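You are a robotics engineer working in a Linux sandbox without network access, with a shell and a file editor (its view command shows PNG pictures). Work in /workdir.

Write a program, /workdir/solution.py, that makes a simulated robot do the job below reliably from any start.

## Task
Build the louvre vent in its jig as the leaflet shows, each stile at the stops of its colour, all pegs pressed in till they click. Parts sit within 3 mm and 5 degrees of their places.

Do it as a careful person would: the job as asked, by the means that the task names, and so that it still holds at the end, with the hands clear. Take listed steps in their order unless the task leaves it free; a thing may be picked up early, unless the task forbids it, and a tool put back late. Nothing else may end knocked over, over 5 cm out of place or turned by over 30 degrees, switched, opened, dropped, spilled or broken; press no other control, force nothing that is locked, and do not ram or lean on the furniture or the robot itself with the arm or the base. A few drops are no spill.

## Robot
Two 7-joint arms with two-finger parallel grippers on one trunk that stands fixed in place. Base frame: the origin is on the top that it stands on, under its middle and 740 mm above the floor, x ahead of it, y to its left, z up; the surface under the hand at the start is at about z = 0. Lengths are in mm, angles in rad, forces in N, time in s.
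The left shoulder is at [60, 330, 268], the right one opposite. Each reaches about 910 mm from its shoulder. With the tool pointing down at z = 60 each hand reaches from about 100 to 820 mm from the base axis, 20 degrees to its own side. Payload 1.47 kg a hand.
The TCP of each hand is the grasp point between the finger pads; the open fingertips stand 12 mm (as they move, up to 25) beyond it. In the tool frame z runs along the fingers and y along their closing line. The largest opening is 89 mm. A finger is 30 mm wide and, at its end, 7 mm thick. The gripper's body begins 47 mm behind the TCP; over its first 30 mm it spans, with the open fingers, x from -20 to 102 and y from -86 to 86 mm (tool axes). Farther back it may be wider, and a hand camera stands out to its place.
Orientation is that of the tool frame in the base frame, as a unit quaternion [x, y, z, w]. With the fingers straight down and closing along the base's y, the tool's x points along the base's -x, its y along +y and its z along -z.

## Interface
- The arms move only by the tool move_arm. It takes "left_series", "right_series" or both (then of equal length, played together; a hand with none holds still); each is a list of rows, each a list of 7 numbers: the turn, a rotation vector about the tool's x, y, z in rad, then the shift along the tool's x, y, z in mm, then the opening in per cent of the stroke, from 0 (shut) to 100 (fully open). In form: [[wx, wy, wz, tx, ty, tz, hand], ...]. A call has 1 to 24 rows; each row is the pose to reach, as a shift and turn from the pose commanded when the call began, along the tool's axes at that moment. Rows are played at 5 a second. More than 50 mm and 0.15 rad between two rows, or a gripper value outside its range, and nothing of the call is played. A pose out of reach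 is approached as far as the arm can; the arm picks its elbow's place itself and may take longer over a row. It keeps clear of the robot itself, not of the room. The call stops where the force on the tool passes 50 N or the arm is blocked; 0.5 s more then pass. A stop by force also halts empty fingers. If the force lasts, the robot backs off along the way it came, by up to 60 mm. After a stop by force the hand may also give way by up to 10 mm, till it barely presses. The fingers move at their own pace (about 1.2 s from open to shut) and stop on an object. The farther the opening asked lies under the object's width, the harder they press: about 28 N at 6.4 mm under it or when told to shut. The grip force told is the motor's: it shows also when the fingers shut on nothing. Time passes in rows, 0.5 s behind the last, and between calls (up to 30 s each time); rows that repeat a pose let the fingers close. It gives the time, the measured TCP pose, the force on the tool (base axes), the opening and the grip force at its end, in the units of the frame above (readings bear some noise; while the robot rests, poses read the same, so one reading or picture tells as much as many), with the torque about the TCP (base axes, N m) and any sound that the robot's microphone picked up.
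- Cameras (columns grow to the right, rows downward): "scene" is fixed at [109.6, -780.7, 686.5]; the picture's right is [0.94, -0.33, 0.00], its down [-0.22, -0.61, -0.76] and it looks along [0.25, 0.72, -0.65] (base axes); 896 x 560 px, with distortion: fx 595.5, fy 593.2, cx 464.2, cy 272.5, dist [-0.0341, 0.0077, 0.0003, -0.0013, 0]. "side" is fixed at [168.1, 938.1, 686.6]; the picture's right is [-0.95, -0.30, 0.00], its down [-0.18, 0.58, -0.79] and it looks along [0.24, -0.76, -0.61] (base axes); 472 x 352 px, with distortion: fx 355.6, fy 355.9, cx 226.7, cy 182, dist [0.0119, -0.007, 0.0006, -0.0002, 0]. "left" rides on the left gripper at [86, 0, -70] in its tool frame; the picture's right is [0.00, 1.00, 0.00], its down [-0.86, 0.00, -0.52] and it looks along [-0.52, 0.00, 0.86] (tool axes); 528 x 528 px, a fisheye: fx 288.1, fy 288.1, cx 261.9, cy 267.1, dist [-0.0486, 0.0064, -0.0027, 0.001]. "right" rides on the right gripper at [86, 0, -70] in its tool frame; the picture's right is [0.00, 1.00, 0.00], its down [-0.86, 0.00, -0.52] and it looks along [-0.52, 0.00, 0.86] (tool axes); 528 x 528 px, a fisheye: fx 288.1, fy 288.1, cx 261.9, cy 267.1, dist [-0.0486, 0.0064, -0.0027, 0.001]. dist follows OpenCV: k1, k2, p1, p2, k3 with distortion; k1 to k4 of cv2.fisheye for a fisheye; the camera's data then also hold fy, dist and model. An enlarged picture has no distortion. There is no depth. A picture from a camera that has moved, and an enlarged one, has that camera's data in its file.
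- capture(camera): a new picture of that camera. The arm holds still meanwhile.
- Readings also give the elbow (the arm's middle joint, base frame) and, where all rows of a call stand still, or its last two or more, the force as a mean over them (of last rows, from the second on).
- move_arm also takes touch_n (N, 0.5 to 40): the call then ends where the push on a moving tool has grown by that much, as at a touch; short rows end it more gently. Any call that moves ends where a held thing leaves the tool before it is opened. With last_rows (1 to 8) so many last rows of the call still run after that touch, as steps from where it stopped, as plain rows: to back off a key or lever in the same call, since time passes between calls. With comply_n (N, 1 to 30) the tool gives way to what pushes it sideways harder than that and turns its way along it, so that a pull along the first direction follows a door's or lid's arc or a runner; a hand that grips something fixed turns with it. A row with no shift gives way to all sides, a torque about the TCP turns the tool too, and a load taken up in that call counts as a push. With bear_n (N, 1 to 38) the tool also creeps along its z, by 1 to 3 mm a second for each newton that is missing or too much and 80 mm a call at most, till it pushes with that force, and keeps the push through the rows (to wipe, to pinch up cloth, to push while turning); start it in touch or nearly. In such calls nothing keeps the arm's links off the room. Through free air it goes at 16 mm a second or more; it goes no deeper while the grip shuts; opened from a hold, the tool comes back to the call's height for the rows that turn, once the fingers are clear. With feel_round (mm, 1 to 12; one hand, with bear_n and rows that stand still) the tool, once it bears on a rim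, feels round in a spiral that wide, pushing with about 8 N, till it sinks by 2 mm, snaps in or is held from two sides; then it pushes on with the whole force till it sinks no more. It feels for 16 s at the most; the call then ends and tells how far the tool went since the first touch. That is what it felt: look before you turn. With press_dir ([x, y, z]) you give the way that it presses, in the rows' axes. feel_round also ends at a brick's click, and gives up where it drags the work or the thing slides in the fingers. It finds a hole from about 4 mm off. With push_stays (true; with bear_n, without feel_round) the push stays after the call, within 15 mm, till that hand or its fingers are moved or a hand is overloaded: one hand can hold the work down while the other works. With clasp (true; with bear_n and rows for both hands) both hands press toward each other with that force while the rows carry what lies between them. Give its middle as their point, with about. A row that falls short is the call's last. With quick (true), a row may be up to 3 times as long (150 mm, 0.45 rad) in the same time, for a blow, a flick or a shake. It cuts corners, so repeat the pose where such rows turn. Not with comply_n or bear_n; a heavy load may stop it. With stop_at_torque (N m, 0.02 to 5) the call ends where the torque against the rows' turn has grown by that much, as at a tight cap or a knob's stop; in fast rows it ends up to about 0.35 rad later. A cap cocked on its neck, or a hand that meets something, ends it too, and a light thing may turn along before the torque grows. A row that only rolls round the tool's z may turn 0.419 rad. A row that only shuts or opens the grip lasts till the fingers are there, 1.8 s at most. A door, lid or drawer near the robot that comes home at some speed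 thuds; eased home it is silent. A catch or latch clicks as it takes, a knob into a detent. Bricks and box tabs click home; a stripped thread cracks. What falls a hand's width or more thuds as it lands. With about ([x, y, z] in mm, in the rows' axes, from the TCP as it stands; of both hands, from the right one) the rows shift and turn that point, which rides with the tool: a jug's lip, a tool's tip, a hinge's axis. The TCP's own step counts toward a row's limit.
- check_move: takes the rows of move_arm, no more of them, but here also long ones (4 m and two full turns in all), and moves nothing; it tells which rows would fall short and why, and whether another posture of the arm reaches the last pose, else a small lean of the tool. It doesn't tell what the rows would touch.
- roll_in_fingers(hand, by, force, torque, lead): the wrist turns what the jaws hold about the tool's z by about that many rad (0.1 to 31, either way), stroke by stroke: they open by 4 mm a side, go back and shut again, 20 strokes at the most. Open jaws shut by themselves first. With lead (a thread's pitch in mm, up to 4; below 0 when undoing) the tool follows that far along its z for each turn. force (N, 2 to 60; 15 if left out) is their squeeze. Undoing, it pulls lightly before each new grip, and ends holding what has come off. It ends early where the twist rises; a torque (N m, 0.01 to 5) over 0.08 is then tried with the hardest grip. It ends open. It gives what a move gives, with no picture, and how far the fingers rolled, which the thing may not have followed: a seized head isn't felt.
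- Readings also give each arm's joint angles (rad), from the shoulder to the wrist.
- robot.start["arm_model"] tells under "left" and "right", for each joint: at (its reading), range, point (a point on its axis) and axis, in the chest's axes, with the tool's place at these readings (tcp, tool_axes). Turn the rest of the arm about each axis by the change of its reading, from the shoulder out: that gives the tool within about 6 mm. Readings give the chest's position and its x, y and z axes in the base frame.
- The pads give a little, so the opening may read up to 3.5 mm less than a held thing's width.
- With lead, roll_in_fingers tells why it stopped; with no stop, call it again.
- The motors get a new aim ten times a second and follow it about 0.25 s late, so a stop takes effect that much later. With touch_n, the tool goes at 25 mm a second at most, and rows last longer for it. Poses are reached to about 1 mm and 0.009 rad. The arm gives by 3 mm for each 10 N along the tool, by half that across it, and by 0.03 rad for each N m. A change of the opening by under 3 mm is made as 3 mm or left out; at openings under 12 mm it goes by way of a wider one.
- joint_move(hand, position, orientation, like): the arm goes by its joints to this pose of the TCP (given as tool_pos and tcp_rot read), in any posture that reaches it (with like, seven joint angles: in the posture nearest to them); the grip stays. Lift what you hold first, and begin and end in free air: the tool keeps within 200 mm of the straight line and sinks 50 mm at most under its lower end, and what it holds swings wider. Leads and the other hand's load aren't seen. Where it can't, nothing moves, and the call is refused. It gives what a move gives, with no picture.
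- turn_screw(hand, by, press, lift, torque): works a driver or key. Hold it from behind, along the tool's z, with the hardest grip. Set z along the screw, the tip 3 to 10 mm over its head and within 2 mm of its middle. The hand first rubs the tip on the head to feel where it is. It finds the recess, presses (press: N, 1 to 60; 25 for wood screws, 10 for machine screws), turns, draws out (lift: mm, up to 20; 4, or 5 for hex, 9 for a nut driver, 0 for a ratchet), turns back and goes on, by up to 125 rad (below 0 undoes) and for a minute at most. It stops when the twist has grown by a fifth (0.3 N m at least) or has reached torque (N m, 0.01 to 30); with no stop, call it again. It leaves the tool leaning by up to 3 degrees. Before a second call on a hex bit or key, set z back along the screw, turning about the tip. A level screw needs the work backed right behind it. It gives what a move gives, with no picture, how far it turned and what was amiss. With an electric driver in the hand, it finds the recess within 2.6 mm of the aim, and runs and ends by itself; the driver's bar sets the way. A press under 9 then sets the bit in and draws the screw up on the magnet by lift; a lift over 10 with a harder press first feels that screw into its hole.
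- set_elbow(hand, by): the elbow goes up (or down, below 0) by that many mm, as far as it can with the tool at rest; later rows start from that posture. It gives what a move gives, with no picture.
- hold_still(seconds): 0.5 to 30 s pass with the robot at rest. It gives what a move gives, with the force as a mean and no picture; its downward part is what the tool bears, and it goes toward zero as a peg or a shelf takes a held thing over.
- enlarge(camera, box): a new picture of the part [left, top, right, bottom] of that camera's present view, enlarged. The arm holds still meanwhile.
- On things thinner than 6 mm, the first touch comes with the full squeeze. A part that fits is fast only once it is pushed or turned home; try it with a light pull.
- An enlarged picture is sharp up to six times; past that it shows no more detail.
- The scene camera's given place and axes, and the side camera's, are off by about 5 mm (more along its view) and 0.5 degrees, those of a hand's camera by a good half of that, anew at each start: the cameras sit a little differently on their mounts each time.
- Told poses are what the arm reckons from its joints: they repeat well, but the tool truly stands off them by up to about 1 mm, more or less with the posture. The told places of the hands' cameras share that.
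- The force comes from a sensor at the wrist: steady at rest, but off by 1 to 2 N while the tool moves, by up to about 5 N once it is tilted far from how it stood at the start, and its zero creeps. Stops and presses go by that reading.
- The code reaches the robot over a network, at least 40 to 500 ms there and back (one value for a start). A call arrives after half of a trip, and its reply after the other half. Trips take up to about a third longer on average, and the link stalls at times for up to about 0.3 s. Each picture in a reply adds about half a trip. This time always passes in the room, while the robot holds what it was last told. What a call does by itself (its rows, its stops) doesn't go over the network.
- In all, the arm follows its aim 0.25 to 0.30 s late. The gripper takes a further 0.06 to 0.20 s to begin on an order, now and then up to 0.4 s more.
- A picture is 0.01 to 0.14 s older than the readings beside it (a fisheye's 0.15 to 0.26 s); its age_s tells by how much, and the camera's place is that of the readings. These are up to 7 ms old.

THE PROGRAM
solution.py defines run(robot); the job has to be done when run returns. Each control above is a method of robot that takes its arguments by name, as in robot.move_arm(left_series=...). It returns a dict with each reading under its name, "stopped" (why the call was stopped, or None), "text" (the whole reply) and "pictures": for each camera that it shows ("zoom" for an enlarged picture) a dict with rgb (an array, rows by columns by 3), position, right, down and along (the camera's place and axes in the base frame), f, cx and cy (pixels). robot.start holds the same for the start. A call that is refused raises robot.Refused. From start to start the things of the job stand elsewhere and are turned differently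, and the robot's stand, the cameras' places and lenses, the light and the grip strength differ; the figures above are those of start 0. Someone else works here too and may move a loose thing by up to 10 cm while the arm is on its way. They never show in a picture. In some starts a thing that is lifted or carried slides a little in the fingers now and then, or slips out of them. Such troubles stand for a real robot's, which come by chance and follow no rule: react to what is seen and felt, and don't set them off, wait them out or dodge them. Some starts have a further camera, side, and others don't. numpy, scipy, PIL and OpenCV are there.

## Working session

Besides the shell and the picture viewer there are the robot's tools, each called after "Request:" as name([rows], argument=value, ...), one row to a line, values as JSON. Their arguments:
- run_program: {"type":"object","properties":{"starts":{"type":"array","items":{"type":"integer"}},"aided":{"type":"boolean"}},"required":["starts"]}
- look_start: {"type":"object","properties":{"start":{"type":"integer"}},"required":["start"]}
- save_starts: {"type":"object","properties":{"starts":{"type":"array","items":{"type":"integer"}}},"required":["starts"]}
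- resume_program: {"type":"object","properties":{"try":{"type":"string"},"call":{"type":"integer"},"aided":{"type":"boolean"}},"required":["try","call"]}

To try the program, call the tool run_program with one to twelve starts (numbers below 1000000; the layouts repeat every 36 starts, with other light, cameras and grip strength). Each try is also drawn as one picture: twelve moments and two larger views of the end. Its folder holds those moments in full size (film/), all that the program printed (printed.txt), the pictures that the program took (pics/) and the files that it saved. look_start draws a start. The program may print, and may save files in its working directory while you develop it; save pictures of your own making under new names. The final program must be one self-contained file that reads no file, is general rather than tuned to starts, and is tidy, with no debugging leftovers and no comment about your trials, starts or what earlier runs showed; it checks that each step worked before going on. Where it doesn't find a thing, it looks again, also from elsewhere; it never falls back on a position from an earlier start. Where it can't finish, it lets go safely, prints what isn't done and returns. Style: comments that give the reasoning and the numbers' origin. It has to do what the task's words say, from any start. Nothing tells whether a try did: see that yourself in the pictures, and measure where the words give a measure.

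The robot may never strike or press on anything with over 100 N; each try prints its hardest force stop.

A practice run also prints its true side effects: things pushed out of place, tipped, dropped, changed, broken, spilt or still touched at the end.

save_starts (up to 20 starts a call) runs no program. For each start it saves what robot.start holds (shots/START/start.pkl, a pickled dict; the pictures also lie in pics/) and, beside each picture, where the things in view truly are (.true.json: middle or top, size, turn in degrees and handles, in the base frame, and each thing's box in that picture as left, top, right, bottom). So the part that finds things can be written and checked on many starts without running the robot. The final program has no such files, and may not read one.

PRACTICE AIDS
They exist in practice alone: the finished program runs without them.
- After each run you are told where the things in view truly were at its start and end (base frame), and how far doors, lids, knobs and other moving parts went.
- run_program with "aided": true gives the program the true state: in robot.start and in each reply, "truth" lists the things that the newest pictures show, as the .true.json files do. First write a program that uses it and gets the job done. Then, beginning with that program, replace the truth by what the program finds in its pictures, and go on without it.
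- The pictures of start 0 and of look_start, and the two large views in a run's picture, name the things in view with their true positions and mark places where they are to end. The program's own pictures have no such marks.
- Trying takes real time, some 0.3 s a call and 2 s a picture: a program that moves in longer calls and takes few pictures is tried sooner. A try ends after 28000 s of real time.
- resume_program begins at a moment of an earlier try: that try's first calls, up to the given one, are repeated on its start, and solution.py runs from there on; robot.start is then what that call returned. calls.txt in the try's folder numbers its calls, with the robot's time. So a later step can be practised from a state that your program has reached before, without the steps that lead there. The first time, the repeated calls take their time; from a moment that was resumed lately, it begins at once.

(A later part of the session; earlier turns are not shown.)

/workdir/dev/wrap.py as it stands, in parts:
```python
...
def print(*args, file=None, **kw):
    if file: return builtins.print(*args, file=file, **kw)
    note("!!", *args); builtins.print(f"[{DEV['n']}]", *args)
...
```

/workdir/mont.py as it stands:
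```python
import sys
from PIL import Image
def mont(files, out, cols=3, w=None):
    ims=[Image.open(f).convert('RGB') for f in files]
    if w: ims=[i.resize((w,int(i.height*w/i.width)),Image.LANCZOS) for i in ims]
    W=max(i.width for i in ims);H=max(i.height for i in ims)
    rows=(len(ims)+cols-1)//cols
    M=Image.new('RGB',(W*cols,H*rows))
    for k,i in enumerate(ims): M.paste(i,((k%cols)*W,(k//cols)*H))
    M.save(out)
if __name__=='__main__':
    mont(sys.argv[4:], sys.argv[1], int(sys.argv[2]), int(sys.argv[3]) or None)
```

Request:
resume_program(try="018_start0", call=596)

```text
start 0: the program ran to its end; ended at 854 s after 16 calls; force stops 0; side effects: none; picture: runs/023_start0/film.png
truly, at the start (base frame, mm): red-marked stile middle [383.0, -179.0, 20.0], turned -3.0 degrees; lapped rail middle [411.0, -323.0, 20.0], turned 90.0 degrees; cover bead middle [335.0, 402.0, 6.0], turned -4.0 degrees; blue-marked stile middle [339.0, -241.0, 20.0], turned 4.0 degrees; lapped rail middle [366.0, -413.0, 20.0], turned 77.0 degrees; cover bead middle [335.0, 534.0, 6.0], turned -151.0 degrees; louvre slat middle [242.0, 328.0, 30.0], turned 93.0 degrees; louvre slat middle [251.0, 300.0, 30.0], turned 93.0 degrees; louvre slat middle [261.0, 271.0, 30.0], turned 93.0 degrees; louvre slat middle [270.0, 242.0, 30.0], turned 93.0 degrees; louvre slat middle [279.0, 214.0, 30.0], turned 93.0 degrees; corner peg middle [472.0, 331.0, 35.0], turned -90.0 degrees; button peg middle [597.0, 386.0, 6.0], turned -50.0 degrees; corner peg middle [472.0, 297.0, 35.0], turned -90.0 degrees; button peg middle [421.0, 280.0, 6.0], turned 124.0 degrees; corner peg middle [472.0, 263.0, 35.0], turned -90.0 degrees
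truly, at the end (base frame, mm): red-marked stile middle [274.0, 15.0, 32.0], turned -90.0 degrees; lapped rail middle [365.0, -102.0, 32.0], turned 90.0 degrees; cover bead middle [272.0, 15.0, 58.0], turned -90.0 degrees; blue-marked stile middle [456.0, 15.0, 32.0], turned -90.0 degrees; lapped rail middle [365.0, 132.0, 32.0], turned 90.0 degrees; cover bead middle [457.0, 15.0, 58.0], turned 90.0 degrees; louvre slat middle [366.0, -57.0, 33.0], turned 90.0 degrees; louvre slat middle [366.0, -21.0, 33.0], turned 90.0 degrees; louvre slat middle [366.0, 15.0, 33.0], turned 90.0 degrees; louvre slat middle [365.0, 51.0, 33.0], turned 90.0 degrees; louvre slat middle [366.0, 87.0, 33.0], turned 90.0 degrees; corner peg middle [274.0, 132.0, 43.0], turned -121.0 degrees; button peg middle [457.0, -38.0, 67.0], turned -146.0 degrees; corner peg middle [456.0, 133.0, 43.0], turned -120.0 degrees; button peg middle [272.0, -39.0, 68.0], turned 7.0 degrees; corner peg middle [456.0, -102.0, 43.0], turned -123.0 degrees
[436.1, -39.3, 111.6] [-0.2, 0.6, 0.7]
[436.1, -38.8, 96.1] [-0.1, 1.3, 0.8] [-0.15, 0.06, -0.09] 15.5 27.6 None
[436.1, -38.8, 95.9] [-0.1, 1.4, 0.8] [-0.16, 0.06, -0.1] 22.8 0.1 None
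[434.4, -39.4, 99.4] [0.0, 1.3, 0.7] [-0.15, 0.06, -0.11] 22.8 0.0 None
[431.9, -38.2, 102.8] [-0.1, 0.9, 0.3] [-0.1, 0.03, -0.06] 22.8 0.1 None
[430.1, -38.7, 106.1] [-0.1, 1.0, 0.6] [-0.11, 0.04, -0.08] 22.8 0.0 None
[428.3, -38.2, 109.9] [0.0, 1.0, 0.5] [-0.12, 0.05, -0.08] 22.8 0.1 None
[425.3, -38.5, 112.6] [0.0, 1.0, 0.3] [-0.12, 0.03, -0.08] 22.8 0.0 None
[423.7, -39.5, 116.8] [-0.2, 1.0, 0.5] [-0.12, 0.03, -0.08] 22.8 0.1 None
```

View /workdir/runs/023_start0/steps.jpg

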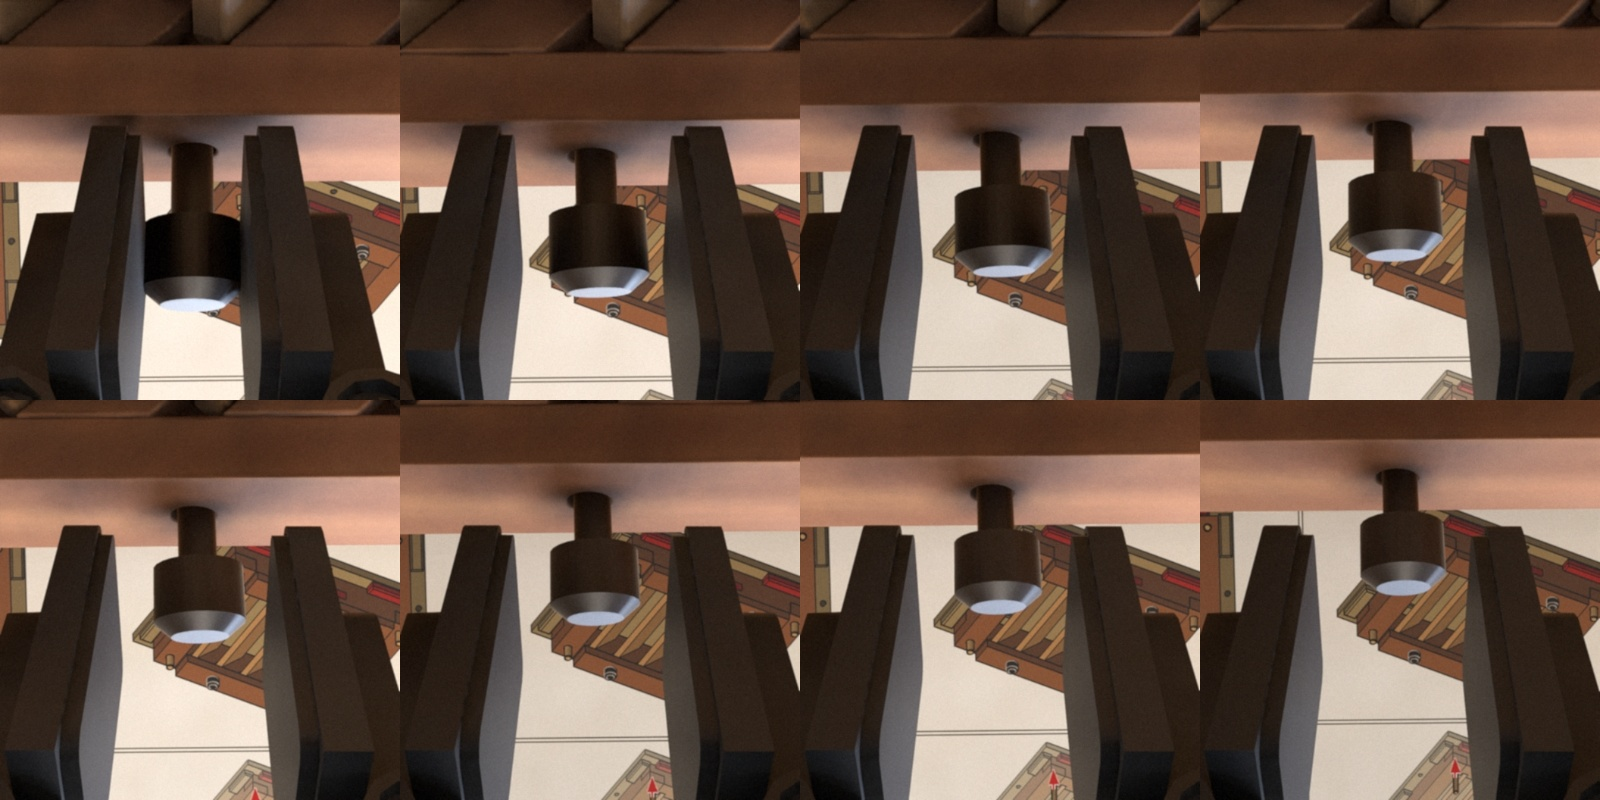

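```bash
cd /workdir; cat > solution.py <<'EOF'
import numpy as np, cv2
from scipy.spatial.transform import Rotation
def run(robot):
    r=robot.start; R=Rotation.from_quat(r['left_tcp_rot']).as_matrix(); print(r['left_tool_pos'], r['left_force'])
    ims=[]
    def pic():
        ims.append(cv2.resize(robot.enlarge(camera='left',box=[192,247,332,387])['pictures']['zoom']['rgb'],(400,400)))
    def mv(rows,**kw):
        r=robot.move_arm(left_series=rows,**kw)
        print(r['left_tool_pos'],r['left_force'],r['left_torque'],r['left_finger_gap'],r['left_gripper_force'],r.get('heard'))
        pic()
    pic()
    mv([[0,0,0,0,0,0,22.5/88.8*100]])
    mv([[0,0,0,0,0,-4,22.5/88.8*100]])
    mv([[0,0,0,0,0,-20,22.5/88.8*100]])
    cv2.imwrite('steps.jpg',np.hstack(ims[:4])[...,::-1])
EOF
```

```text
(no output)
```

Request:
resume_program(try="018_start0", call=597)

```text
start 0: the program ran to its end; ended at 850 s after 7 calls; force stops 0; side effects: none; picture: runs/024_start0/film.png
truly, at the start (base frame, mm): red-marked stile middle [383.0, -179.0, 20.0], turned -3.0 degrees; lapped rail middle [411.0, -323.0, 20.0], turned 90.0 degrees; cover bead middle [335.0, 402.0, 6.0], turned -4.0 degrees; blue-marked stile middle [339.0, -241.0, 20.0], turned 4.0 degrees; lapped rail middle [366.0, -413.0, 20.0], turned 77.0 degrees; cover bead middle [335.0, 534.0, 6.0], turned -151.0 degrees; louvre slat middle [242.0, 328.0, 30.0], turned 93.0 degrees; louvre slat middle [251.0, 300.0, 30.0], turned 93.0 degrees; louvre slat middle [261.0, 271.0, 30.0], turned 93.0 degrees; louvre slat middle [270.0, 242.0, 30.0], turned 93.0 degrees; louvre slat middle [279.0, 214.0, 30.0], turned 93.0 degrees; corner peg middle [472.0, 331.0, 35.0], turned -90.0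 degrees; button peg middle [597.0, 386.0, 6.0], turned -50.0 degrees; corner peg middle [472.0, 297.0, 35.0], turned -90.0 degrees; button peg middle [421.0, 280.0, 6.0], turned 124.0 degrees; corner peg middle [472.0, 263.0, 35.0], turned -90.0 degrees
truly, at the end (base frame, mm): red-marked stile middle [274.0, 15.0, 32.0], turned -90.0 degrees; lapped rail middle [365.0, -102.0, 32.0], turned 90.0 degrees; cover bead middle [272.0, 15.0, 58.0], turned -90.0 degrees; blue-marked stile middle [456.0, 15.0, 32.0], turned -90.0 degrees; lapped rail middle [365.0, 132.0, 32.0], turned 90.0 degrees; cover bead middle [457.0, 15.0, 58.0], turned 89.0 degrees; louvre slat middle [366.0, -57.0, 33.0], turned 90.0 degrees; louvre slat middle [366.0, -21.0, 33.0], turned 90.0 degrees; louvre slat middle [366.0, 15.0, 33.0], turned 90.0 degrees; louvre slat middle [365.0, 51.0, 33.0], turned 90.0 degrees; louvre slat middle [366.0, 87.0, 33.0], turned 90.0 degrees; corner peg middle [274.0, 132.0, 43.0], turned -121.0 degrees; button peg middle [455.0, -39.0, 69.0], turned -79.0 degrees; corner peg middle [456.0, 133.0, 43.0], turned -120.0 degrees; button peg middle [272.0, -39.0, 68.0], turned 7.0 degrees; corner peg middle [456.0, -102.0, 43.0], turned -123.0 degrees
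[436.6, -38.7, 96.1] [-0.2, 1.3, 0.7]
[436.6, -38.9, 96.4] [-0.1, 1.4, 0.8] [-0.16, 0.05, -0.1] 22.8 0.2 None
[434.0, -39.2, 99.4] [0.0, 1.3, 0.7] [-0.15, 0.06, -0.1] 22.8 0.0 None
[423.7, -38.3, 115.8] [-0.1, 1.3, 0.8] [-0.14, 0.07, -0.1] 22.8 0.1 None
```

View /workdir/runs/024_start0/steps.jpg

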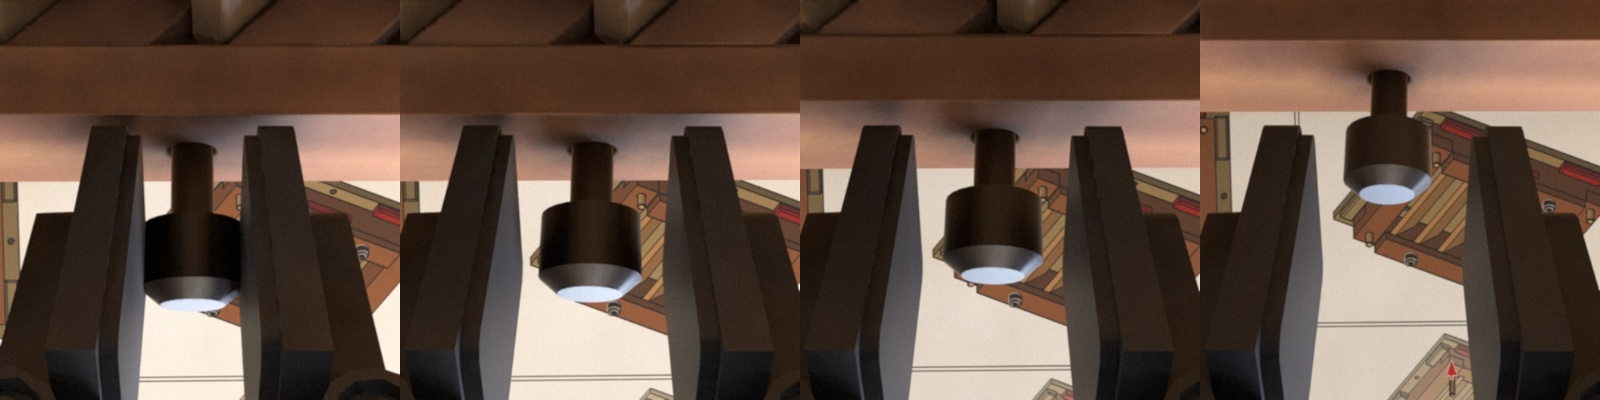

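```bash
cd /workdir; cat > solution.py <<'EOF'
import numpy as np, cv2
from scipy.spatial.transform import Rotation
def run(robot):
    r=robot.start; print(r['left_tool_pos'], r['left_force'])
    ims=[]
    def pic():
        r=robot.enlarge(camera='left',box=[182,237,342,397])
        ims.append(cv2.resize(r['pictures']['zoom']['rgb'],(400,400)))
        print([(t['centre'],t.get('turn')) for t in r.get('truth',[]) if 'button' in t['name']])
    for k in range(4): pic()
    cv2.imwrite('steps.jpg',np.hstack(ims[:4])[...,::-1])
EOF
```

```text
(no output)
```

Request:
resume_program(try="018_start0", call=598, aided=true)

```text
start 0: the program ran to its end; ended at 848 s after 4 calls; force stops 0; side effects: none; picture: runs/025_start0/film.png
truly, at the start (base frame, mm): red-marked stile middle [383.0, -179.0, 20.0], turned -3.0 degrees; lapped rail middle [411.0, -323.0, 20.0], turned 90.0 degrees; cover bead middle [335.0, 402.0, 6.0], turned -4.0 degrees; blue-marked stile middle [339.0, -241.0, 20.0], turned 4.0 degrees; lapped rail middle [366.0, -413.0, 20.0], turned 77.0 degrees; cover bead middle [335.0, 534.0, 6.0], turned -151.0 degrees; louvre slat middle [242.0, 328.0, 30.0], turned 93.0 degrees; louvre slat middle [251.0, 300.0, 30.0], turned 93.0 degrees; louvre slat middle [261.0, 271.0, 30.0], turned 93.0 degrees; louvre slat middle [270.0, 242.0, 30.0], turned 93.0 degrees; louvre slat middle [279.0, 214.0, 30.0], turned 93.0 degrees; corner peg middle [472.0, 331.0, 35.0], turned -90.0 degrees; button peg middle [597.0, 386.0, 6.0], turned -50.0 degrees; corner peg middle [472.0, 297.0, 35.0], turned -90.0 degrees; button peg middle [421.0, 280.0, 6.0], turned 124.0 degrees; corner peg middle [472.0, 263.0, 35.0], turned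 -90.0 degrees
truly, at the end (base frame, mm): red-marked stile middle [274.0, 15.0, 32.0], turned -90.0 degrees; lapped rail middle [365.0, -102.0, 32.0], turned 90.0 degrees; cover bead middle [272.0, 15.0, 58.0], turned -90.0 degrees; blue-marked stile middle [456.0, 15.0, 32.0], turned -90.0 degrees; lapped rail middle [365.0, 132.0, 32.0], turned 90.0 degrees; cover bead middle [457.0, 15.0, 58.0], turned 89.0 degrees; louvre slat middle [366.0, -57.0, 33.0], turned 90.0 degrees; louvre slat middle [366.0, -21.0, 33.0], turned 90.0 degrees; louvre slat middle [366.0, 15.0, 33.0], turned 90.0 degrees; louvre slat middle [365.0, 51.0, 33.0], turned 90.0 degrees; louvre slat middle [366.0, 87.0, 33.0], turned 90.0 degrees; corner peg middle [274.0, 132.0, 43.0], turned -121.0 degrees; button peg middle [508.0, -118.0, 7.0], turned -146.0 degrees; corner peg middle [456.0, 133.0, 43.0], turned -120.0 degrees; button peg middle [272.0, -39.0, 68.0], turned 7.0 degrees; corner peg middle [456.0, -102.0, 43.0], turned -123.0 degrees
[436.6, -38.9, 96.3] [0.1, 1.3, 0.7]
[([519.0, -93.0, 7.0], None), ([272.0, -39.0, 68.0], None)]
[([512.0, -112.0, 7.0], None), ([272.0, -39.0, 68.0], None)]
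[([504.0, -122.0, 7.0], None), ([272.0, -39.0, 68.0], None)]
[([506.0, -120.0, 7.0], None), ([272.0, -39.0, 68.0], None)]
```

View /workdir/runs/025_start0/steps.jpg

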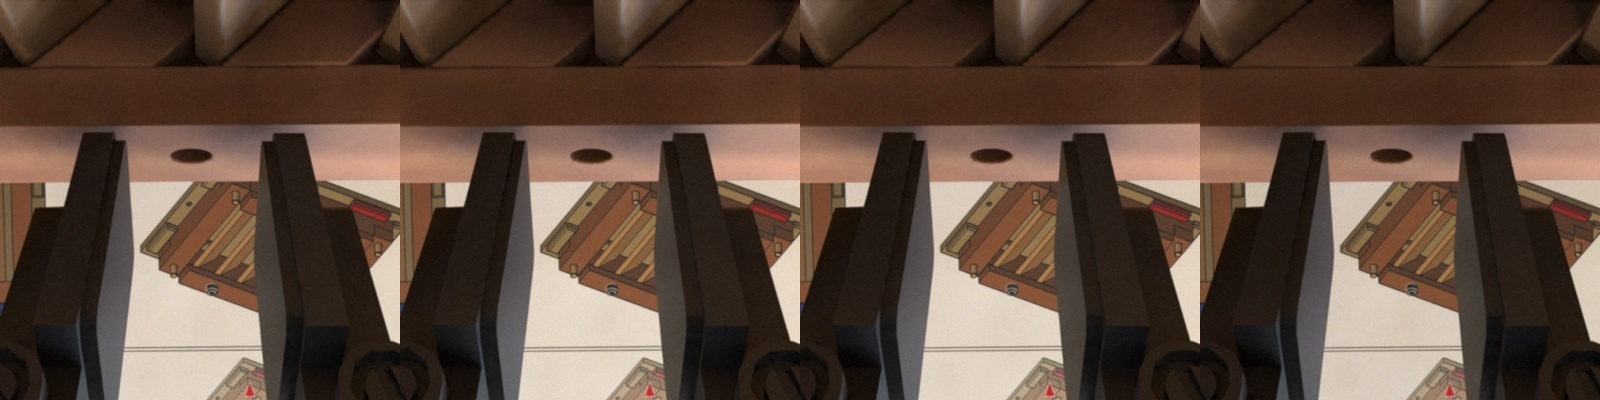

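```bash
cd /workdir; cat > solution.py <<'EOF'
import numpy as np, cv2
from scipy.spatial.transform import Rotation
def run(robot):
    r=robot.start; R=Rotation.from_quat(r['left_tcp_rot']).as_matrix()
    O=22.5/88.8*100
    def z():
        r=robot.capture(camera='left')
        return [list(t['centre']) for t in r.get('truth',[]) if 'button' in t['name'] and t['centre'][0]>400]
    def mv(tag,dz,o,n=3):
        r=robot.move_arm(left_series=[[0,0,0,*(R.T@np.array([0,0,dz])),o]]*n)
        print(tag,r['left_tool_pos'],r['left_force'],r['left_finger_gap'],r.get('heard'),z())
    mv('down',-1.5,0)
    mv('down',-1,0)
    mv('open',0,O,1)
    mv('up',7,O)
    mv('shut',0,0,1)
    for k in range(6):
        mv('down',-1.2,0)
        if k in(1,3): mv('open',0,O,1); mv('shut',0,0,1)
    mv('open',0,O,1)
EOF
```

```text
(no output)
```

Request:
resume_program(try="018_start0", call=597, aided=true)

```text
start 0: the program ran to its end; ended at 871 s after 32 calls; force stops 0; side effects: none; picture: runs/026_start0/film.png
truly, at the start (base frame, mm): red-marked stile middle [383.0, -179.0, 20.0], turned -3.0 degrees; lapped rail middle [411.0, -323.0, 20.0], turned 90.0 degrees; cover bead middle [335.0, 402.0, 6.0], turned -4.0 degrees; blue-marked stile middle [339.0, -241.0, 20.0], turned 4.0 degrees; lapped rail middle [366.0, -413.0, 20.0], turned 77.0 degrees; cover bead middle [335.0, 534.0, 6.0], turned -151.0 degrees; louvre slat middle [242.0, 328.0, 30.0], turned 93.0 degrees; louvre slat middle [251.0, 300.0, 30.0], turned 93.0 degrees; louvre slat middle [261.0, 271.0, 30.0], turned 93.0 degrees; louvre slat middle [270.0, 242.0, 30.0], turned 93.0 degrees; louvre slat middle [279.0, 214.0, 30.0], turned 93.0 degrees; corner peg middle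 [472.0, 331.0, 35.0], turned -90.0 degrees; button peg middle [597.0, 386.0, 6.0], turned -50.0 degrees; corner peg middle [472.0, 297.0, 35.0], turned -90.0 degrees; button peg middle [421.0, 280.0, 6.0], turned 124.0 degrees; corner peg middle [472.0, 263.0, 35.0], turned -90.0 degrees
truly, at the end (base frame, mm): red-marked stile middle [274.0, 15.0, 32.0], turned -90.0 degrees; lapped rail middle [365.0, -102.0, 32.0], turned 90.0 degrees; cover bead middle [272.0, 15.0, 58.0], turned -90.0 degrees; blue-marked stile middle [456.0, 15.0, 32.0], turned -90.0 degrees; lapped rail middle [365.0, 132.0, 32.0], turned 90.0 degrees; cover bead middle [457.0, 15.0, 58.0], turned 89.0 degrees; louvre slat middle [366.0, -57.0, 33.0], turned 90.0 degrees; louvre slat middle [366.0, -21.0, 33.0], turned 90.0 degrees; louvre slat middle [366.0, 15.0, 33.0], turned 90.0 degrees; louvre slat middle [365.0, 51.0, 33.0], turned 90.0 degrees; louvre slat middle [366.0, 87.0, 33.0], turned 90.0 degrees; corner peg middle [274.0, 132.0, 43.0], turned -121.0 degrees; button peg middle [456.0, -39.0, 64.0], turned -170.0 degrees; corner peg middle [456.0, 132.0, 43.0], turned -120.0 degrees; button peg middle [272.0, -39.0, 68.0], turned 7.0 degrees; corner peg middle [456.0, -102.0, 43.0], turned -123.0 degrees
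down [436.4, -39.0, 94.6] [0.4, 1.4, 1.4] 15.5 None [[455.0, -39.0, 68.0]]
down [436.4, -39.0, 94.1] [-0.1, 1.6, 2.6] 15.5 None [[455.0, -39.0, 68.0]]
open [436.4, -39.1, 93.7] [-0.2, 1.1, 0.8] 22.8 None [[455.0, -39.0, 68.0]]
up [436.1, -38.8, 100.7] [-0.2, 1.0, 0.7] 22.8 None [[455.0, -39.0, 68.0]]
shut [436.1, -38.7, 100.6] [-0.1, 1.0, 0.8] 15.5 None [[455.0, -39.0, 68.0]]
down [436.1, -38.8, 100.4] [-0.4, 1.5, 2.9] 15.5 None [[455.0, -39.0, 68.0]]
down [436.2, -39.0, 99.7] [-0.7, 1.8, 4.3] 15.5 None [[455.0, -39.0, 67.0]]
open [436.1, -38.9, 99.6] [-0.2, 1.0, 0.5] 22.8 None [[455.0, -39.0, 67.0]]
shut [436.2, -39.1, 99.7] [-0.2, 0.9, 0.4] 15.5 None [[455.0, -39.0, 67.0]]
down [436.2, -39.2, 99.5] [-1.7, 2.5, 5.2] 15.5 None [[455.0, -39.0, 67.0]]
down [436.7, -39.1, 98.7] [-1.8, 3.0, 7.0] 15.5 None [[455.0, -39.0, 66.0]]
open [436.8, -38.9, 98.8] [0.1, 1.0, 0.6] 22.8 None [[455.0, -39.0, 66.0]]
shut [436.8, -38.9, 98.8] [0.2, 1.1, 0.7] 15.5 None [[455.0, -39.0, 66.0]]
down [437.0, -38.9, 96.8] [0.1, 2.0, 4.8] 15.5 None [[456.0, -39.0, 64.0]]
down [436.9, -38.9, 96.4] [-0.3, 2.2, 5.8] 15.5 None [[456.0, -39.0, 64.0]]
open [437.0, -39.1, 96.5] [0.1, 1.1, 0.7] 22.8 None [[456.0, -39.0, 64.0]]
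```

```bash
cd /workdir; for s in 0 2; do awk '/===== 13/{f=1} /===== 21/{f=0} f' runs/018_start$s/notes.txt | grep -E "\] (in|touch|press|felt) " | cut -c1-110; done
```

```text
[301] in 25.00 <[-0.1  0.1  0.1] [ -0.7   0.2 -23.6]> [-0.5  1.3  2.8]
[319] in 25.00 <[0.1 0.  0.1] [ -0.2  -0.2 -25.4]> [-0.2  1.   0.7]
[336] in 25.00 <[0.1 0.  0.2] [  0.    0.3 -24.3]> [-1.4  0.6  2.6]
[353] in 25.00 <[ 0.  -0.2 -0.1] [  0.4  -0.5 -23.8]> [-1.3  1.4  3.1]
[361] touch <[-0.   0.1  0. ] [  0.1  -0.1 -10.9]> [-0.3  0.5  0.2]
[362] press <[-0.1  0.6  0.2] [ 2.1 -0.3 -3.9]> [-1.   1.8 22.1] 0
[363] press <[-0.1  0.4  0. ] [ 1.2 -0.7  0.3]> [-0.3  0.5  0.1] 1
[372] touch <[ 0.2 -0.1  0.2] [  1.4   0.7 -12.2]> [ 0.5 -0.1  0.6]
[373] press <[-0.4  0.7  0.2] [ 2.5 -0.4 -0.8]> [-0.2  0.  19.3] 1
[381] touch <[ 0.2 -0.1  0. ] [ 0.7 -0.  -8.3]> [-0.3  0.8  0. ]
[382] press <[ 0.4 -0.1  0. ] [ 1.5 -1.7  1.3]> [-1.6  1.8 21.8] 1
[388] touch <[ 0.1 -0.2  0.1] [  0.8  -0.4 -10.1]> [-0.5  0.5 -0.4]
[389] press <[-0.5 -0.1  0.3] [ 3.7 -1.5  0.5]> [-0.6  1.2 21.1] 1
[307] in 25.00 <[-0.  -0.1 -0.2] [  0.8  -0.3 -25.1]> [-0.3 -0.3  2.9]
[324] in 25.00 <[-0.1 -0.  -0.1] [  0.2   0.1 -24.1]> [-0.2 -0.2  2.7]
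[341] in 25.00 <[ 0.1 -0.   0.1] [  0.1  -0.2 -24.5]> [-0.2 -0.5  2.1]
[358] in 25.00 <[-0.1 -0.3 -0.1] [  0.5   0.3 -24.6]> [-0.3 -1.1  0.8]
[366] touch <[-0.2 -0.1 -0.1] [  0.   -0.6 -11.3]> [ 0.2 -1.   0. ]
[367] press <[ 0.1  0.2 -0.2] [ 0.9  0.  -0.5]> [-0.7  0.4 20. ] 1
[375] touch <[-0.2 -0.3  0.2] [ -0.3  -0.6 -11.8]> [-0.2 -0.3  0.5]
[376] press <[-0.1  0.8  0.1] [ 1.2 -1.7 -1.6]> [-1.8 -0.8 20.8] 1
[382] touch <[-0.1  0.2  0.4] [ -0.    1.1 -11.8]> [-0.4 -0.3  0.5]
[383] press <[-0.6  0.1 -0.2] [ 1.5  2.4 -0.8]> [-1.8 -1.9 21.1] 1
[392] touch <[ 0.1 -0.2 -0.3] [  0.2  -0.8 -12.2]> [-0.2 -1.2  0. ]
[393] press <[-0.3  0.4  0.2] [-0.1 -1.7 -0.1]> [-1.4 -0.9 20.6] 1
```

```bash
cd /workdir; for s in 0 1 2 3 4 5 6 9; do echo "--- $s"; grep '!!' runs/018_start$s/notes.txt | cut -c1-110 | uniq -f1 -c | head -14; done
```

```text
--- 0
      1 [96] !! red stile: the red stile did not come between the fingers
      1 [414] !! cover bead: the cover bead is not where it was seen
      1 [430] !! cover bead: the cover bead slipped out of the fingers
      1 [510] !! button peg: the button peg was not gripped
      1 [528] !! button peg: the button peg slipped out of the fingers
      1 [617] !! button peg: the button peg did not click
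      1 [626] !! button peg: the button peg is not where it was seen
      2 [700] !! button peg: the button peg is not in its hole
      1 [794] !! button peg: the button peg did not click
      1 [799] !! button peg: the button peg is not where it was seen
      1 [887] !! end 30 button peg 2036s cpu 160s
--- 1
      1 [209] !! slat 4: the slat does not go into its seat
      2 [234] !! slat 4: the slat was not gripped
      1 [266] !! slat 4: the slat did not come between the fingers
      1 [296] !! slat 4: the slat is not fully in its seat
      1 [317] !! slat 4: the slat does not go into its seat
      1 [337] !! slat 4: the slat is not where it was seen
      1 [340] !! slat 4: the left hand was stopped on its way: stopped in row 4 (left hand): the arm was blocked (arm 
      1 [340] !! Traceback (most recent call last): /   File "solution.py", line 1969, in run /     (job.attempt(name,
      1 [343] !! end 9 slat 4 604s cpu 64s
--- 2
      1 [92] !! red stile: the red stile did not come between the fingers
      1 [226] !! slat 5: the slat is not where it was seen
      1 [441] !! button peg: the button peg did not come between the fingers
      2 [459] !! button peg: the button peg was not gripped
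      1 [519] !! button peg: the right hand was stopped on its way: stopped in row 15 (right hand): the arm was blocke
      1 [546] !! button peg: the right hand was stopped on its way: stopped in row 20 (right hand): the arm was blocke
      1 [575] !! button peg: the right hand was stopped on its way: stopped in row 12 (right hand): the arm was blocke
      1 [579] !! button peg: the right hand was stopped on its way: stopped in row 4 (right hand): the arm was blocked
      1 [666] !! button peg: the button peg is not in its hole
      1 [1061] !!  "solution.py", line 1828, in attempt /     return step() /   File "solution.py", line 1783, in pres
      1 [1063] !! end 27 button peg 2252s cpu 411s
--- 3
      1 [97] !! red stile: the red stile slipped out of the fingers
      1 [204] !! slat 3: the slat does not go into its seat
      1 [220] !! slat 3: the slat is not where it was seen
      1 [234] !! slat 3: the slat was not gripped
      1 [248] !! slat 3: the slat is not where it was seen
      1 [260] !! slat 3: the slat did not come between the fingers
      1 [269] !! slat 3: the slat is not where it was seen
      1 [281] !! slat 3: the slat did not come between the fingers
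      1 [302] !! slat 3: the slat was not gripped
      1 [302] !! Traceback (most recent call last): /   File "solution.py", line 1969, in run /     (job.attempt(name,
      1 [304] !! end 8 slat 3 455s cpu 46s
--- 4
      1 [211] !! slat 4: the slat does not go into its seat
      1 [247] !! slat 4: the slat is not fully in its seat
      1 [261] !! slat 4: the slat was not gripped
      1 [291] !! slat 4: the slat does not go into its seat
      4 [316] !! slat 4: no hand can bring the slat to its place
      1 [366] !! Traceback (most recent call last): /   File "solution.py", line 1969, in run /     (job.attempt(name,
      1 [368] !! end 9 slat 4 738s cpu 135s
--- 5
      1 [122] !! blue stile: the blue stile did not come between the fingers
      1 [162] !! slat 1: the slat does not go into its seat
      1 [198] !! slat 1: the slat is not fully in its seat
      1 [213] !! slat 1: the slat did not come between the fingers
      1 [251] !! slat 1: the slat is not fully in its seat
      1 [272] !! slat 1: the slat does not go into its seat
      1 [306] !! slat 1: the slat is not fully in its seat
      1 [316] !! slat 1: the slat is not where it was seen
      1 [344] !! slat 1: the slat does not go into its seat
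      1 [344] !! Traceback (most recent call last): /   File "solution.py", line 1969, in run /     (job.attempt(name,
      1 [356] !! end 6 slat 1 583s cpu 73s
--- 6
      1 [143] !! slat 1: the slat does not go into its seat
      2 [212] !! slat 3: the slat did not come between the fingers
      1 [241] !! slat 3: the slat is not where it was seen
      1 [255] !! slat 3: the slat was not gripped
      1 [298] !! slat 4: the slat did not come between the fingers
      1 [334] !! slat 4: the slat does not go into its seat
      1 [357] !! slat 4: the slat is not where it was seen
      2 [372] !! slat 4: the slat was not gripped
      1 [412] !! slat 4: the slat slipped out of the fingers
      1 [422] !! slat 4: the slat is not where it was seen
      1 [434] !! slat 4: the slat did not come between the fingers
      1 [434] !! Traceback (most recent call last): /   File "solution.py", line 1969, in run /     (job.attempt(name,
      1 [438] !! end 9 slat 4 771s cpu 129s
--- 9
      1 [96] !! red stile: the red stile slipped out of the fingers
      7 [105] !! red stile: no hand can bring the red stile to its place
      1 [113] !! Traceback (most recent call last): /   File "solution.py", line 1969, in run /     (job.attempt(name,
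      1 [113] !! end 4 red stile 221s cpu 61s
```

```bash
cd /workdir; f(){ awk -v a=$2 -v b=$3 '$1>=a&&$1<=b' runs/018_start$1/log.txt | grep -v check_move | sed -E 's/\[[^]]*\] (None|stopped)/\1/; s/\{.(left_mean|stops so|hardest).*//' | cut -c1-230; echo; }; f 3 93 98; f 9 92 97; f 0 426 431; f 6 408 413; grep -l "slipped" runs/*/notes.txt
```

```text
93 capture None {'camera': 'left'} 1.1s
94 move_arm left {'left_series': 1} 1.4s 136.8 [ 290.9 -184.5   42.7] [0.4 1.  0.4] 32.0 None 
95 move_arm left {'left_series': 3} 1.4s 138.2 [ 290.6 -184.5   77.5] [ 0.4  0.  -1.7] 32.0 None
97 move_arm left {'left_series': 17} 1.5s 140.3 [ 271.8 -128.2  110.4] [ 0.   0.1 -0.2] 0.0 stopped in row 6 (left hand): the held thing left the tool; the commanded pose is now the measured one {'stopped in row 6 (left hand)': 't
98 move_arm left {'left_series': 4} 1.2s 141.9 [ 271.3 -128.4  150.4] [ 0.5  0.2 -0.5] 0.0 None

92 capture None {'camera': 'left'} 1.2s
93 move_arm left {'left_series': 1} 1.7s 120.2 [ 361.  -177.6   42.1] [-0.7  1.   1.4] 32.0 None 
94 move_arm left {'left_series': 3} 1.5s 121.5 [ 360.9 -177.5   76.6] [ 0.2  0.1 -2.1] 32.0 None
96 move_arm left {'left_series': 17} 4.1s 125.2 [275.8  12.  110.4] [-0.1 -0.3  0.3] 0.0 stopped in row 15 (left hand): the held thing left the tool; the commanded pose is now the measured one {'stopped in row 15 (left hand)': 'th
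97 move_arm left {'left_series': 4} 1.3s 126.7 [275.7  12.4 150.3] [-0.3  0.3  0. ] 0.0 None

426 capture None {'camera': 'left'} 0.9s
427 move_arm left {'left_series': 1} 1.5s 578.8 [335.9 533.9  27.4] [-0.1  0.8  0.1] 32.0 None 
428 move_arm left {'left_series': 3} 2.2s 580.9 [335.4 534.9  62.2] [-0.5  0.6 -0.2] 32.0 None 
430 move_arm left {'left_series': 23} 1.9s 583.8 [365.7 405.1 141.4] [-0.4  0.7 -0.2] 0.0 stopped in row 7 (left hand): the held thing left the tool; the commanded pose is now the measured one {'heard': 'thud', 'stops so far': '1,
431 move_arm left {'left_series': 4} 1.3s 585.2 [365.3 404.3 181.6] [-0.2  0.6  0.1] 0.0 None 

408 capture None {'camera': 'right'} 0.7s
409 move_arm right {'right_series': 4, 'touch_n': 6} 2.4s 606.8 [360.5  15.5  70.8] [ 0.1  0.  -0.3] 56.4 None 
410 capture None {'camera': 'right'} 0.7s
411 move_arm right {'right_series': 1} 12.0s 612.6 [360.7  15.2  72.1] [-1.4 -3.2  3.2] 40.7 None 
412 move_arm right {'right_series': 3} 2.3s 613.8 [361.2  15.7 105.9] [-0.1 -0.2 -0.4] 0.0 None 
413 move_arm right {'right_series': 4} 1.0s 615.2 [367.   11.3 145.9] [ 0.1  0.  -0.2] 0.0 None 

runs/016_start9/notes.txt
runs/018_start0/notes.txt
runs/018_start3/notes.txt
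runs/018_start6/notes.txt
runs/018_start9/notes.txt
```

```bash
cd /workdir; grep -H "slipped" runs/016_start9/notes.txt | cut -c1-150; n=$(grep slipped runs/016_start9/notes.txt | head -1 | sed -E 's/^\[([0-9]+)\].*/\1/'); awk -v b=$n '$1>=b-4&&$1<=b' runs/016_start9/log.txt | sed -E 's/\[[^]]*\] (None|stopped)/\1/' | cut -c1-170; ls runs | sed -E 's/_start.*//' | uniq -c | tr '\n' ' '; ls runs | grep -E "^01[0-7]" | tr '\n' ' '; grep -h "held" runs/01[678]*/notes.txt | grep -v true-est | awk '{print}' | python3 -c "
import sys,re
for l in sys.stdin:
    v=[float(x) for x in re.findall(r'-?\d+\.?\d*',l)]
    if max(map(abs,v[5:8]))>3 or max(map(abs,v[2:5]))>3: print(l.strip())
"
```

```text
runs/016_start9/notes.txt:[97] !! blue stile: the blue stile slipped out of the fingers
93 capture None {'camera': 'right'} 1.1s
94 move_arm right {'right_series': 2} 1.5s 146.9 [454.8  16.4  68.8] [0.6 0.2 0.1] 32.9 None
95 move_arm right {'right_series': 5, 'touch_n': 12} 1.6s 148.2 [455.2  16.3  68.8] [ 0.  -0.7  0.7] 32.0 stopped in row 3 (right hand): the force on the tool changed by 
96 move_arm right {'right_series': 1} 1.3s 149.3 [454.2  16.3  75.7] [ 0.   0.1 -2.1] 32.0 None
97 move_arm right {'right_series': 4} 1.1s 150.7 [455.7  16.6  78.8] [ 0.2  0.2 -0.1] 0.0 stopped in row 4 (right hand): the held thing left the tool; the commanded pose 
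      1 002       1 003       1 004       1 005       1 006       1 007       1 008       1 009       1 010       1 011       1 012       1 013       3 014       8 015       6 016       1 017       8 018       1 019       1 020       1 021       1 022       1 023       1 024       1 025       1 026 010_start0 011_start0 012_start0 013_start0 014_start1 014_start2 014_start5 015_start11 015_start12 015_start16 015_start19 015_start3 015_start4 015_start6 015_start9 016_start1 016_start11 016_start19 016_start2 016_start4 016_start9 017_start11 [156] held 0.62 <[0.1 0.  0.7] [ 0.8 -0.5  5.6]>
[185] held 0.62 <[0.2 0.  0.4] [ 0.9 -0.5  5.9]>
[266] held 0.62 <[0.2 0.  1.3] [ 4.6 -0.9  6.4]>
[121] held 0.76 <[-0.  -0.   0.1] [-0.5 -0.1 -6.4]>
[75] held 0.79 <[-0.1 -0.1  0. ] [-0.9 -0.2 -3.1]>
[267] held 0.77 <[-0.1  0.  -0.3] [ 4.2 -0.1 -4.8]>
[329] held 0.74 <[-0.8 -0.  -0.1] [-3.7 -0.8  0. ]>
```

```bash
cd /workdir; awk -F'[][]' '$2>=220&&$2<=240' runs/018_start2/notes.txt | cut -c1-150; awk -F'[][]' '$2>=410&&$2<=445' runs/018_start0/notes.txt | grep -v "cand b" | cut -c1-150; python3 mont.py /tmp/m.png 3 520 runs/018_start2/o0226_take.jpg runs/018_start0/o0414_take.jpg runs/018_start9/o0101_fallen.jpg
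```

```text
[221] sight 0.80 <[ 0.1  0.3 -0.1] [ 0.1 -0.   0.2]>
[221]       true-est inspect [-0.6 -0.   2.3]
[221] inspect slat 0.93 <[-0.1 -0.  -0.2] [ 0.  -0.1 -1.1]> 1.22
[221] ===== 10 slat 5 445s
[223] take <[-180.    0.    0.] [-12.    0.   26.8]> (8, 16.5, np.float64(0.0))
[226] confirm slat right 0.44 <[-2.4  0.   0.9] [ 0.1 -3.2  0.8]>
[226]       true-est take [-0.2 -6.6  0.3]
[226] !! slat 5: the slat is not where it was seen
[231] confirm button peg right 0.82 <[ 1.1 -0.  -0. ] [-0.6 -0.5 -0.8]>
[231]       true-est take [-2.2  2.5  2.8]
[231] cand slat [-108.58  304.45   28.85] 0.92 0.64 1.00
[231] cand slat [-193.3   433.05   28.82] 0.44 0.14 1.00
[231] cand slat [-162.35  458.8    29.64] 0.60 0.22 0.97
[231] cand slat [113.55 257.31  29.18] 0.46 0.23 1.00
[231] cand slat [22.09 64.4  30.09] 0.68 0.23 0.92
[233] take <[-180.    0.    0.] [-12.    0.   26.8]> (8, 16.5, np.float64(0.0))
[236] confirm slat right 0.87 <[0.5 0.  0. ] [-0.5 -0.2 -0.2]>
[236]       true-est take [-0.3  1.5  1.6]
[238] confirm slat right 0.85 <[-0.2  0.   0. ] [ 0.1 -0.2  0.5]>
[238]       true-est take [-0.5  1.6  1.1]
[411] take <[  0. 180.   0.] [-0.   0.  26.3]> (32, 46, np.float64(0.0))
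[414] confirm cover bead left 0.15 <[ 0.1 -0.  -0.3] [ 2.1 -0.6  0.4]>
[414] !! cover bead: the cover bead is not where it was seen
[419] confirm button peg left 0.55 <[-0.3 -0.5  0. ] [-0.2  0.3  0.5]>
[419]       true-est take [ 0.3 -1.2  0.7]
[419] cand cover bead [-29.62 517.81   4.25] 0.84 1.00 1.00
[421] take <[-180.    0.    0.] [ 0.  -0.  26.3]> (32, 46, np.float64(0.0))
[424] confirm cover bead left 0.93 <[-0.2 -0.4 -0.1] [-0.1  0.2  0.5]>
[424]       true-est take [-0.1 -0.4 -1. ]
[426] confirm cover bead left 0.90 <[-0.2  0.2  0.1] [-0.2 -0.1 -0.2]>
[426]       true-est take [ 0.  -0.3 -0.8]
[430] !! cover bead: the cover bead slipped out of the fingers
[435] cand cover bead [-16.98 449.83   6.72] 0.82 1.00 1.00
[437] take <[-180.    0.    0.] [ 0.  -0.  26.3]> (32, 46, np.float64(0.0))
[440] confirm cover bead left 0.94 <[ 0.  -0.1  0.1] [-0.6  0.7 -1.4]>
[440]       true-est take [ 0.7 -1.  -1.3]
[442] confirm cover bead left 0.90 <[0.  0.4 0. ] [-0.3 -0.2 -0.3]>
[442]       true-est take [ 1.  -0.8 -1. ]Traceback (most recent call last):
  File "/workdir/mont.py", line 12, in <module>
    mont(sys.argv[4:], sys.argv[1], int(sys.argv[2]), int(sys.argv[3]) or None)
    ~~~~^^^^^^^^^^^^^^^^^^^^^^^^^^^^^^^^^^^^^^^^^^^^^^^^^^^^^^^^^^^^^^^^^^^^^^^
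  File "/workdir/mont.py", line 4, in mont
    ims=[Image.open(f).convert('RGB') for f in files]
         ~~~~~~~~~~^^^
    fp = builtins.open(filename, "rb")
FileNotFoundError: [Errno 2] No such file or directory: 'runs/018_start9/o0101_fallen.jpg'
```

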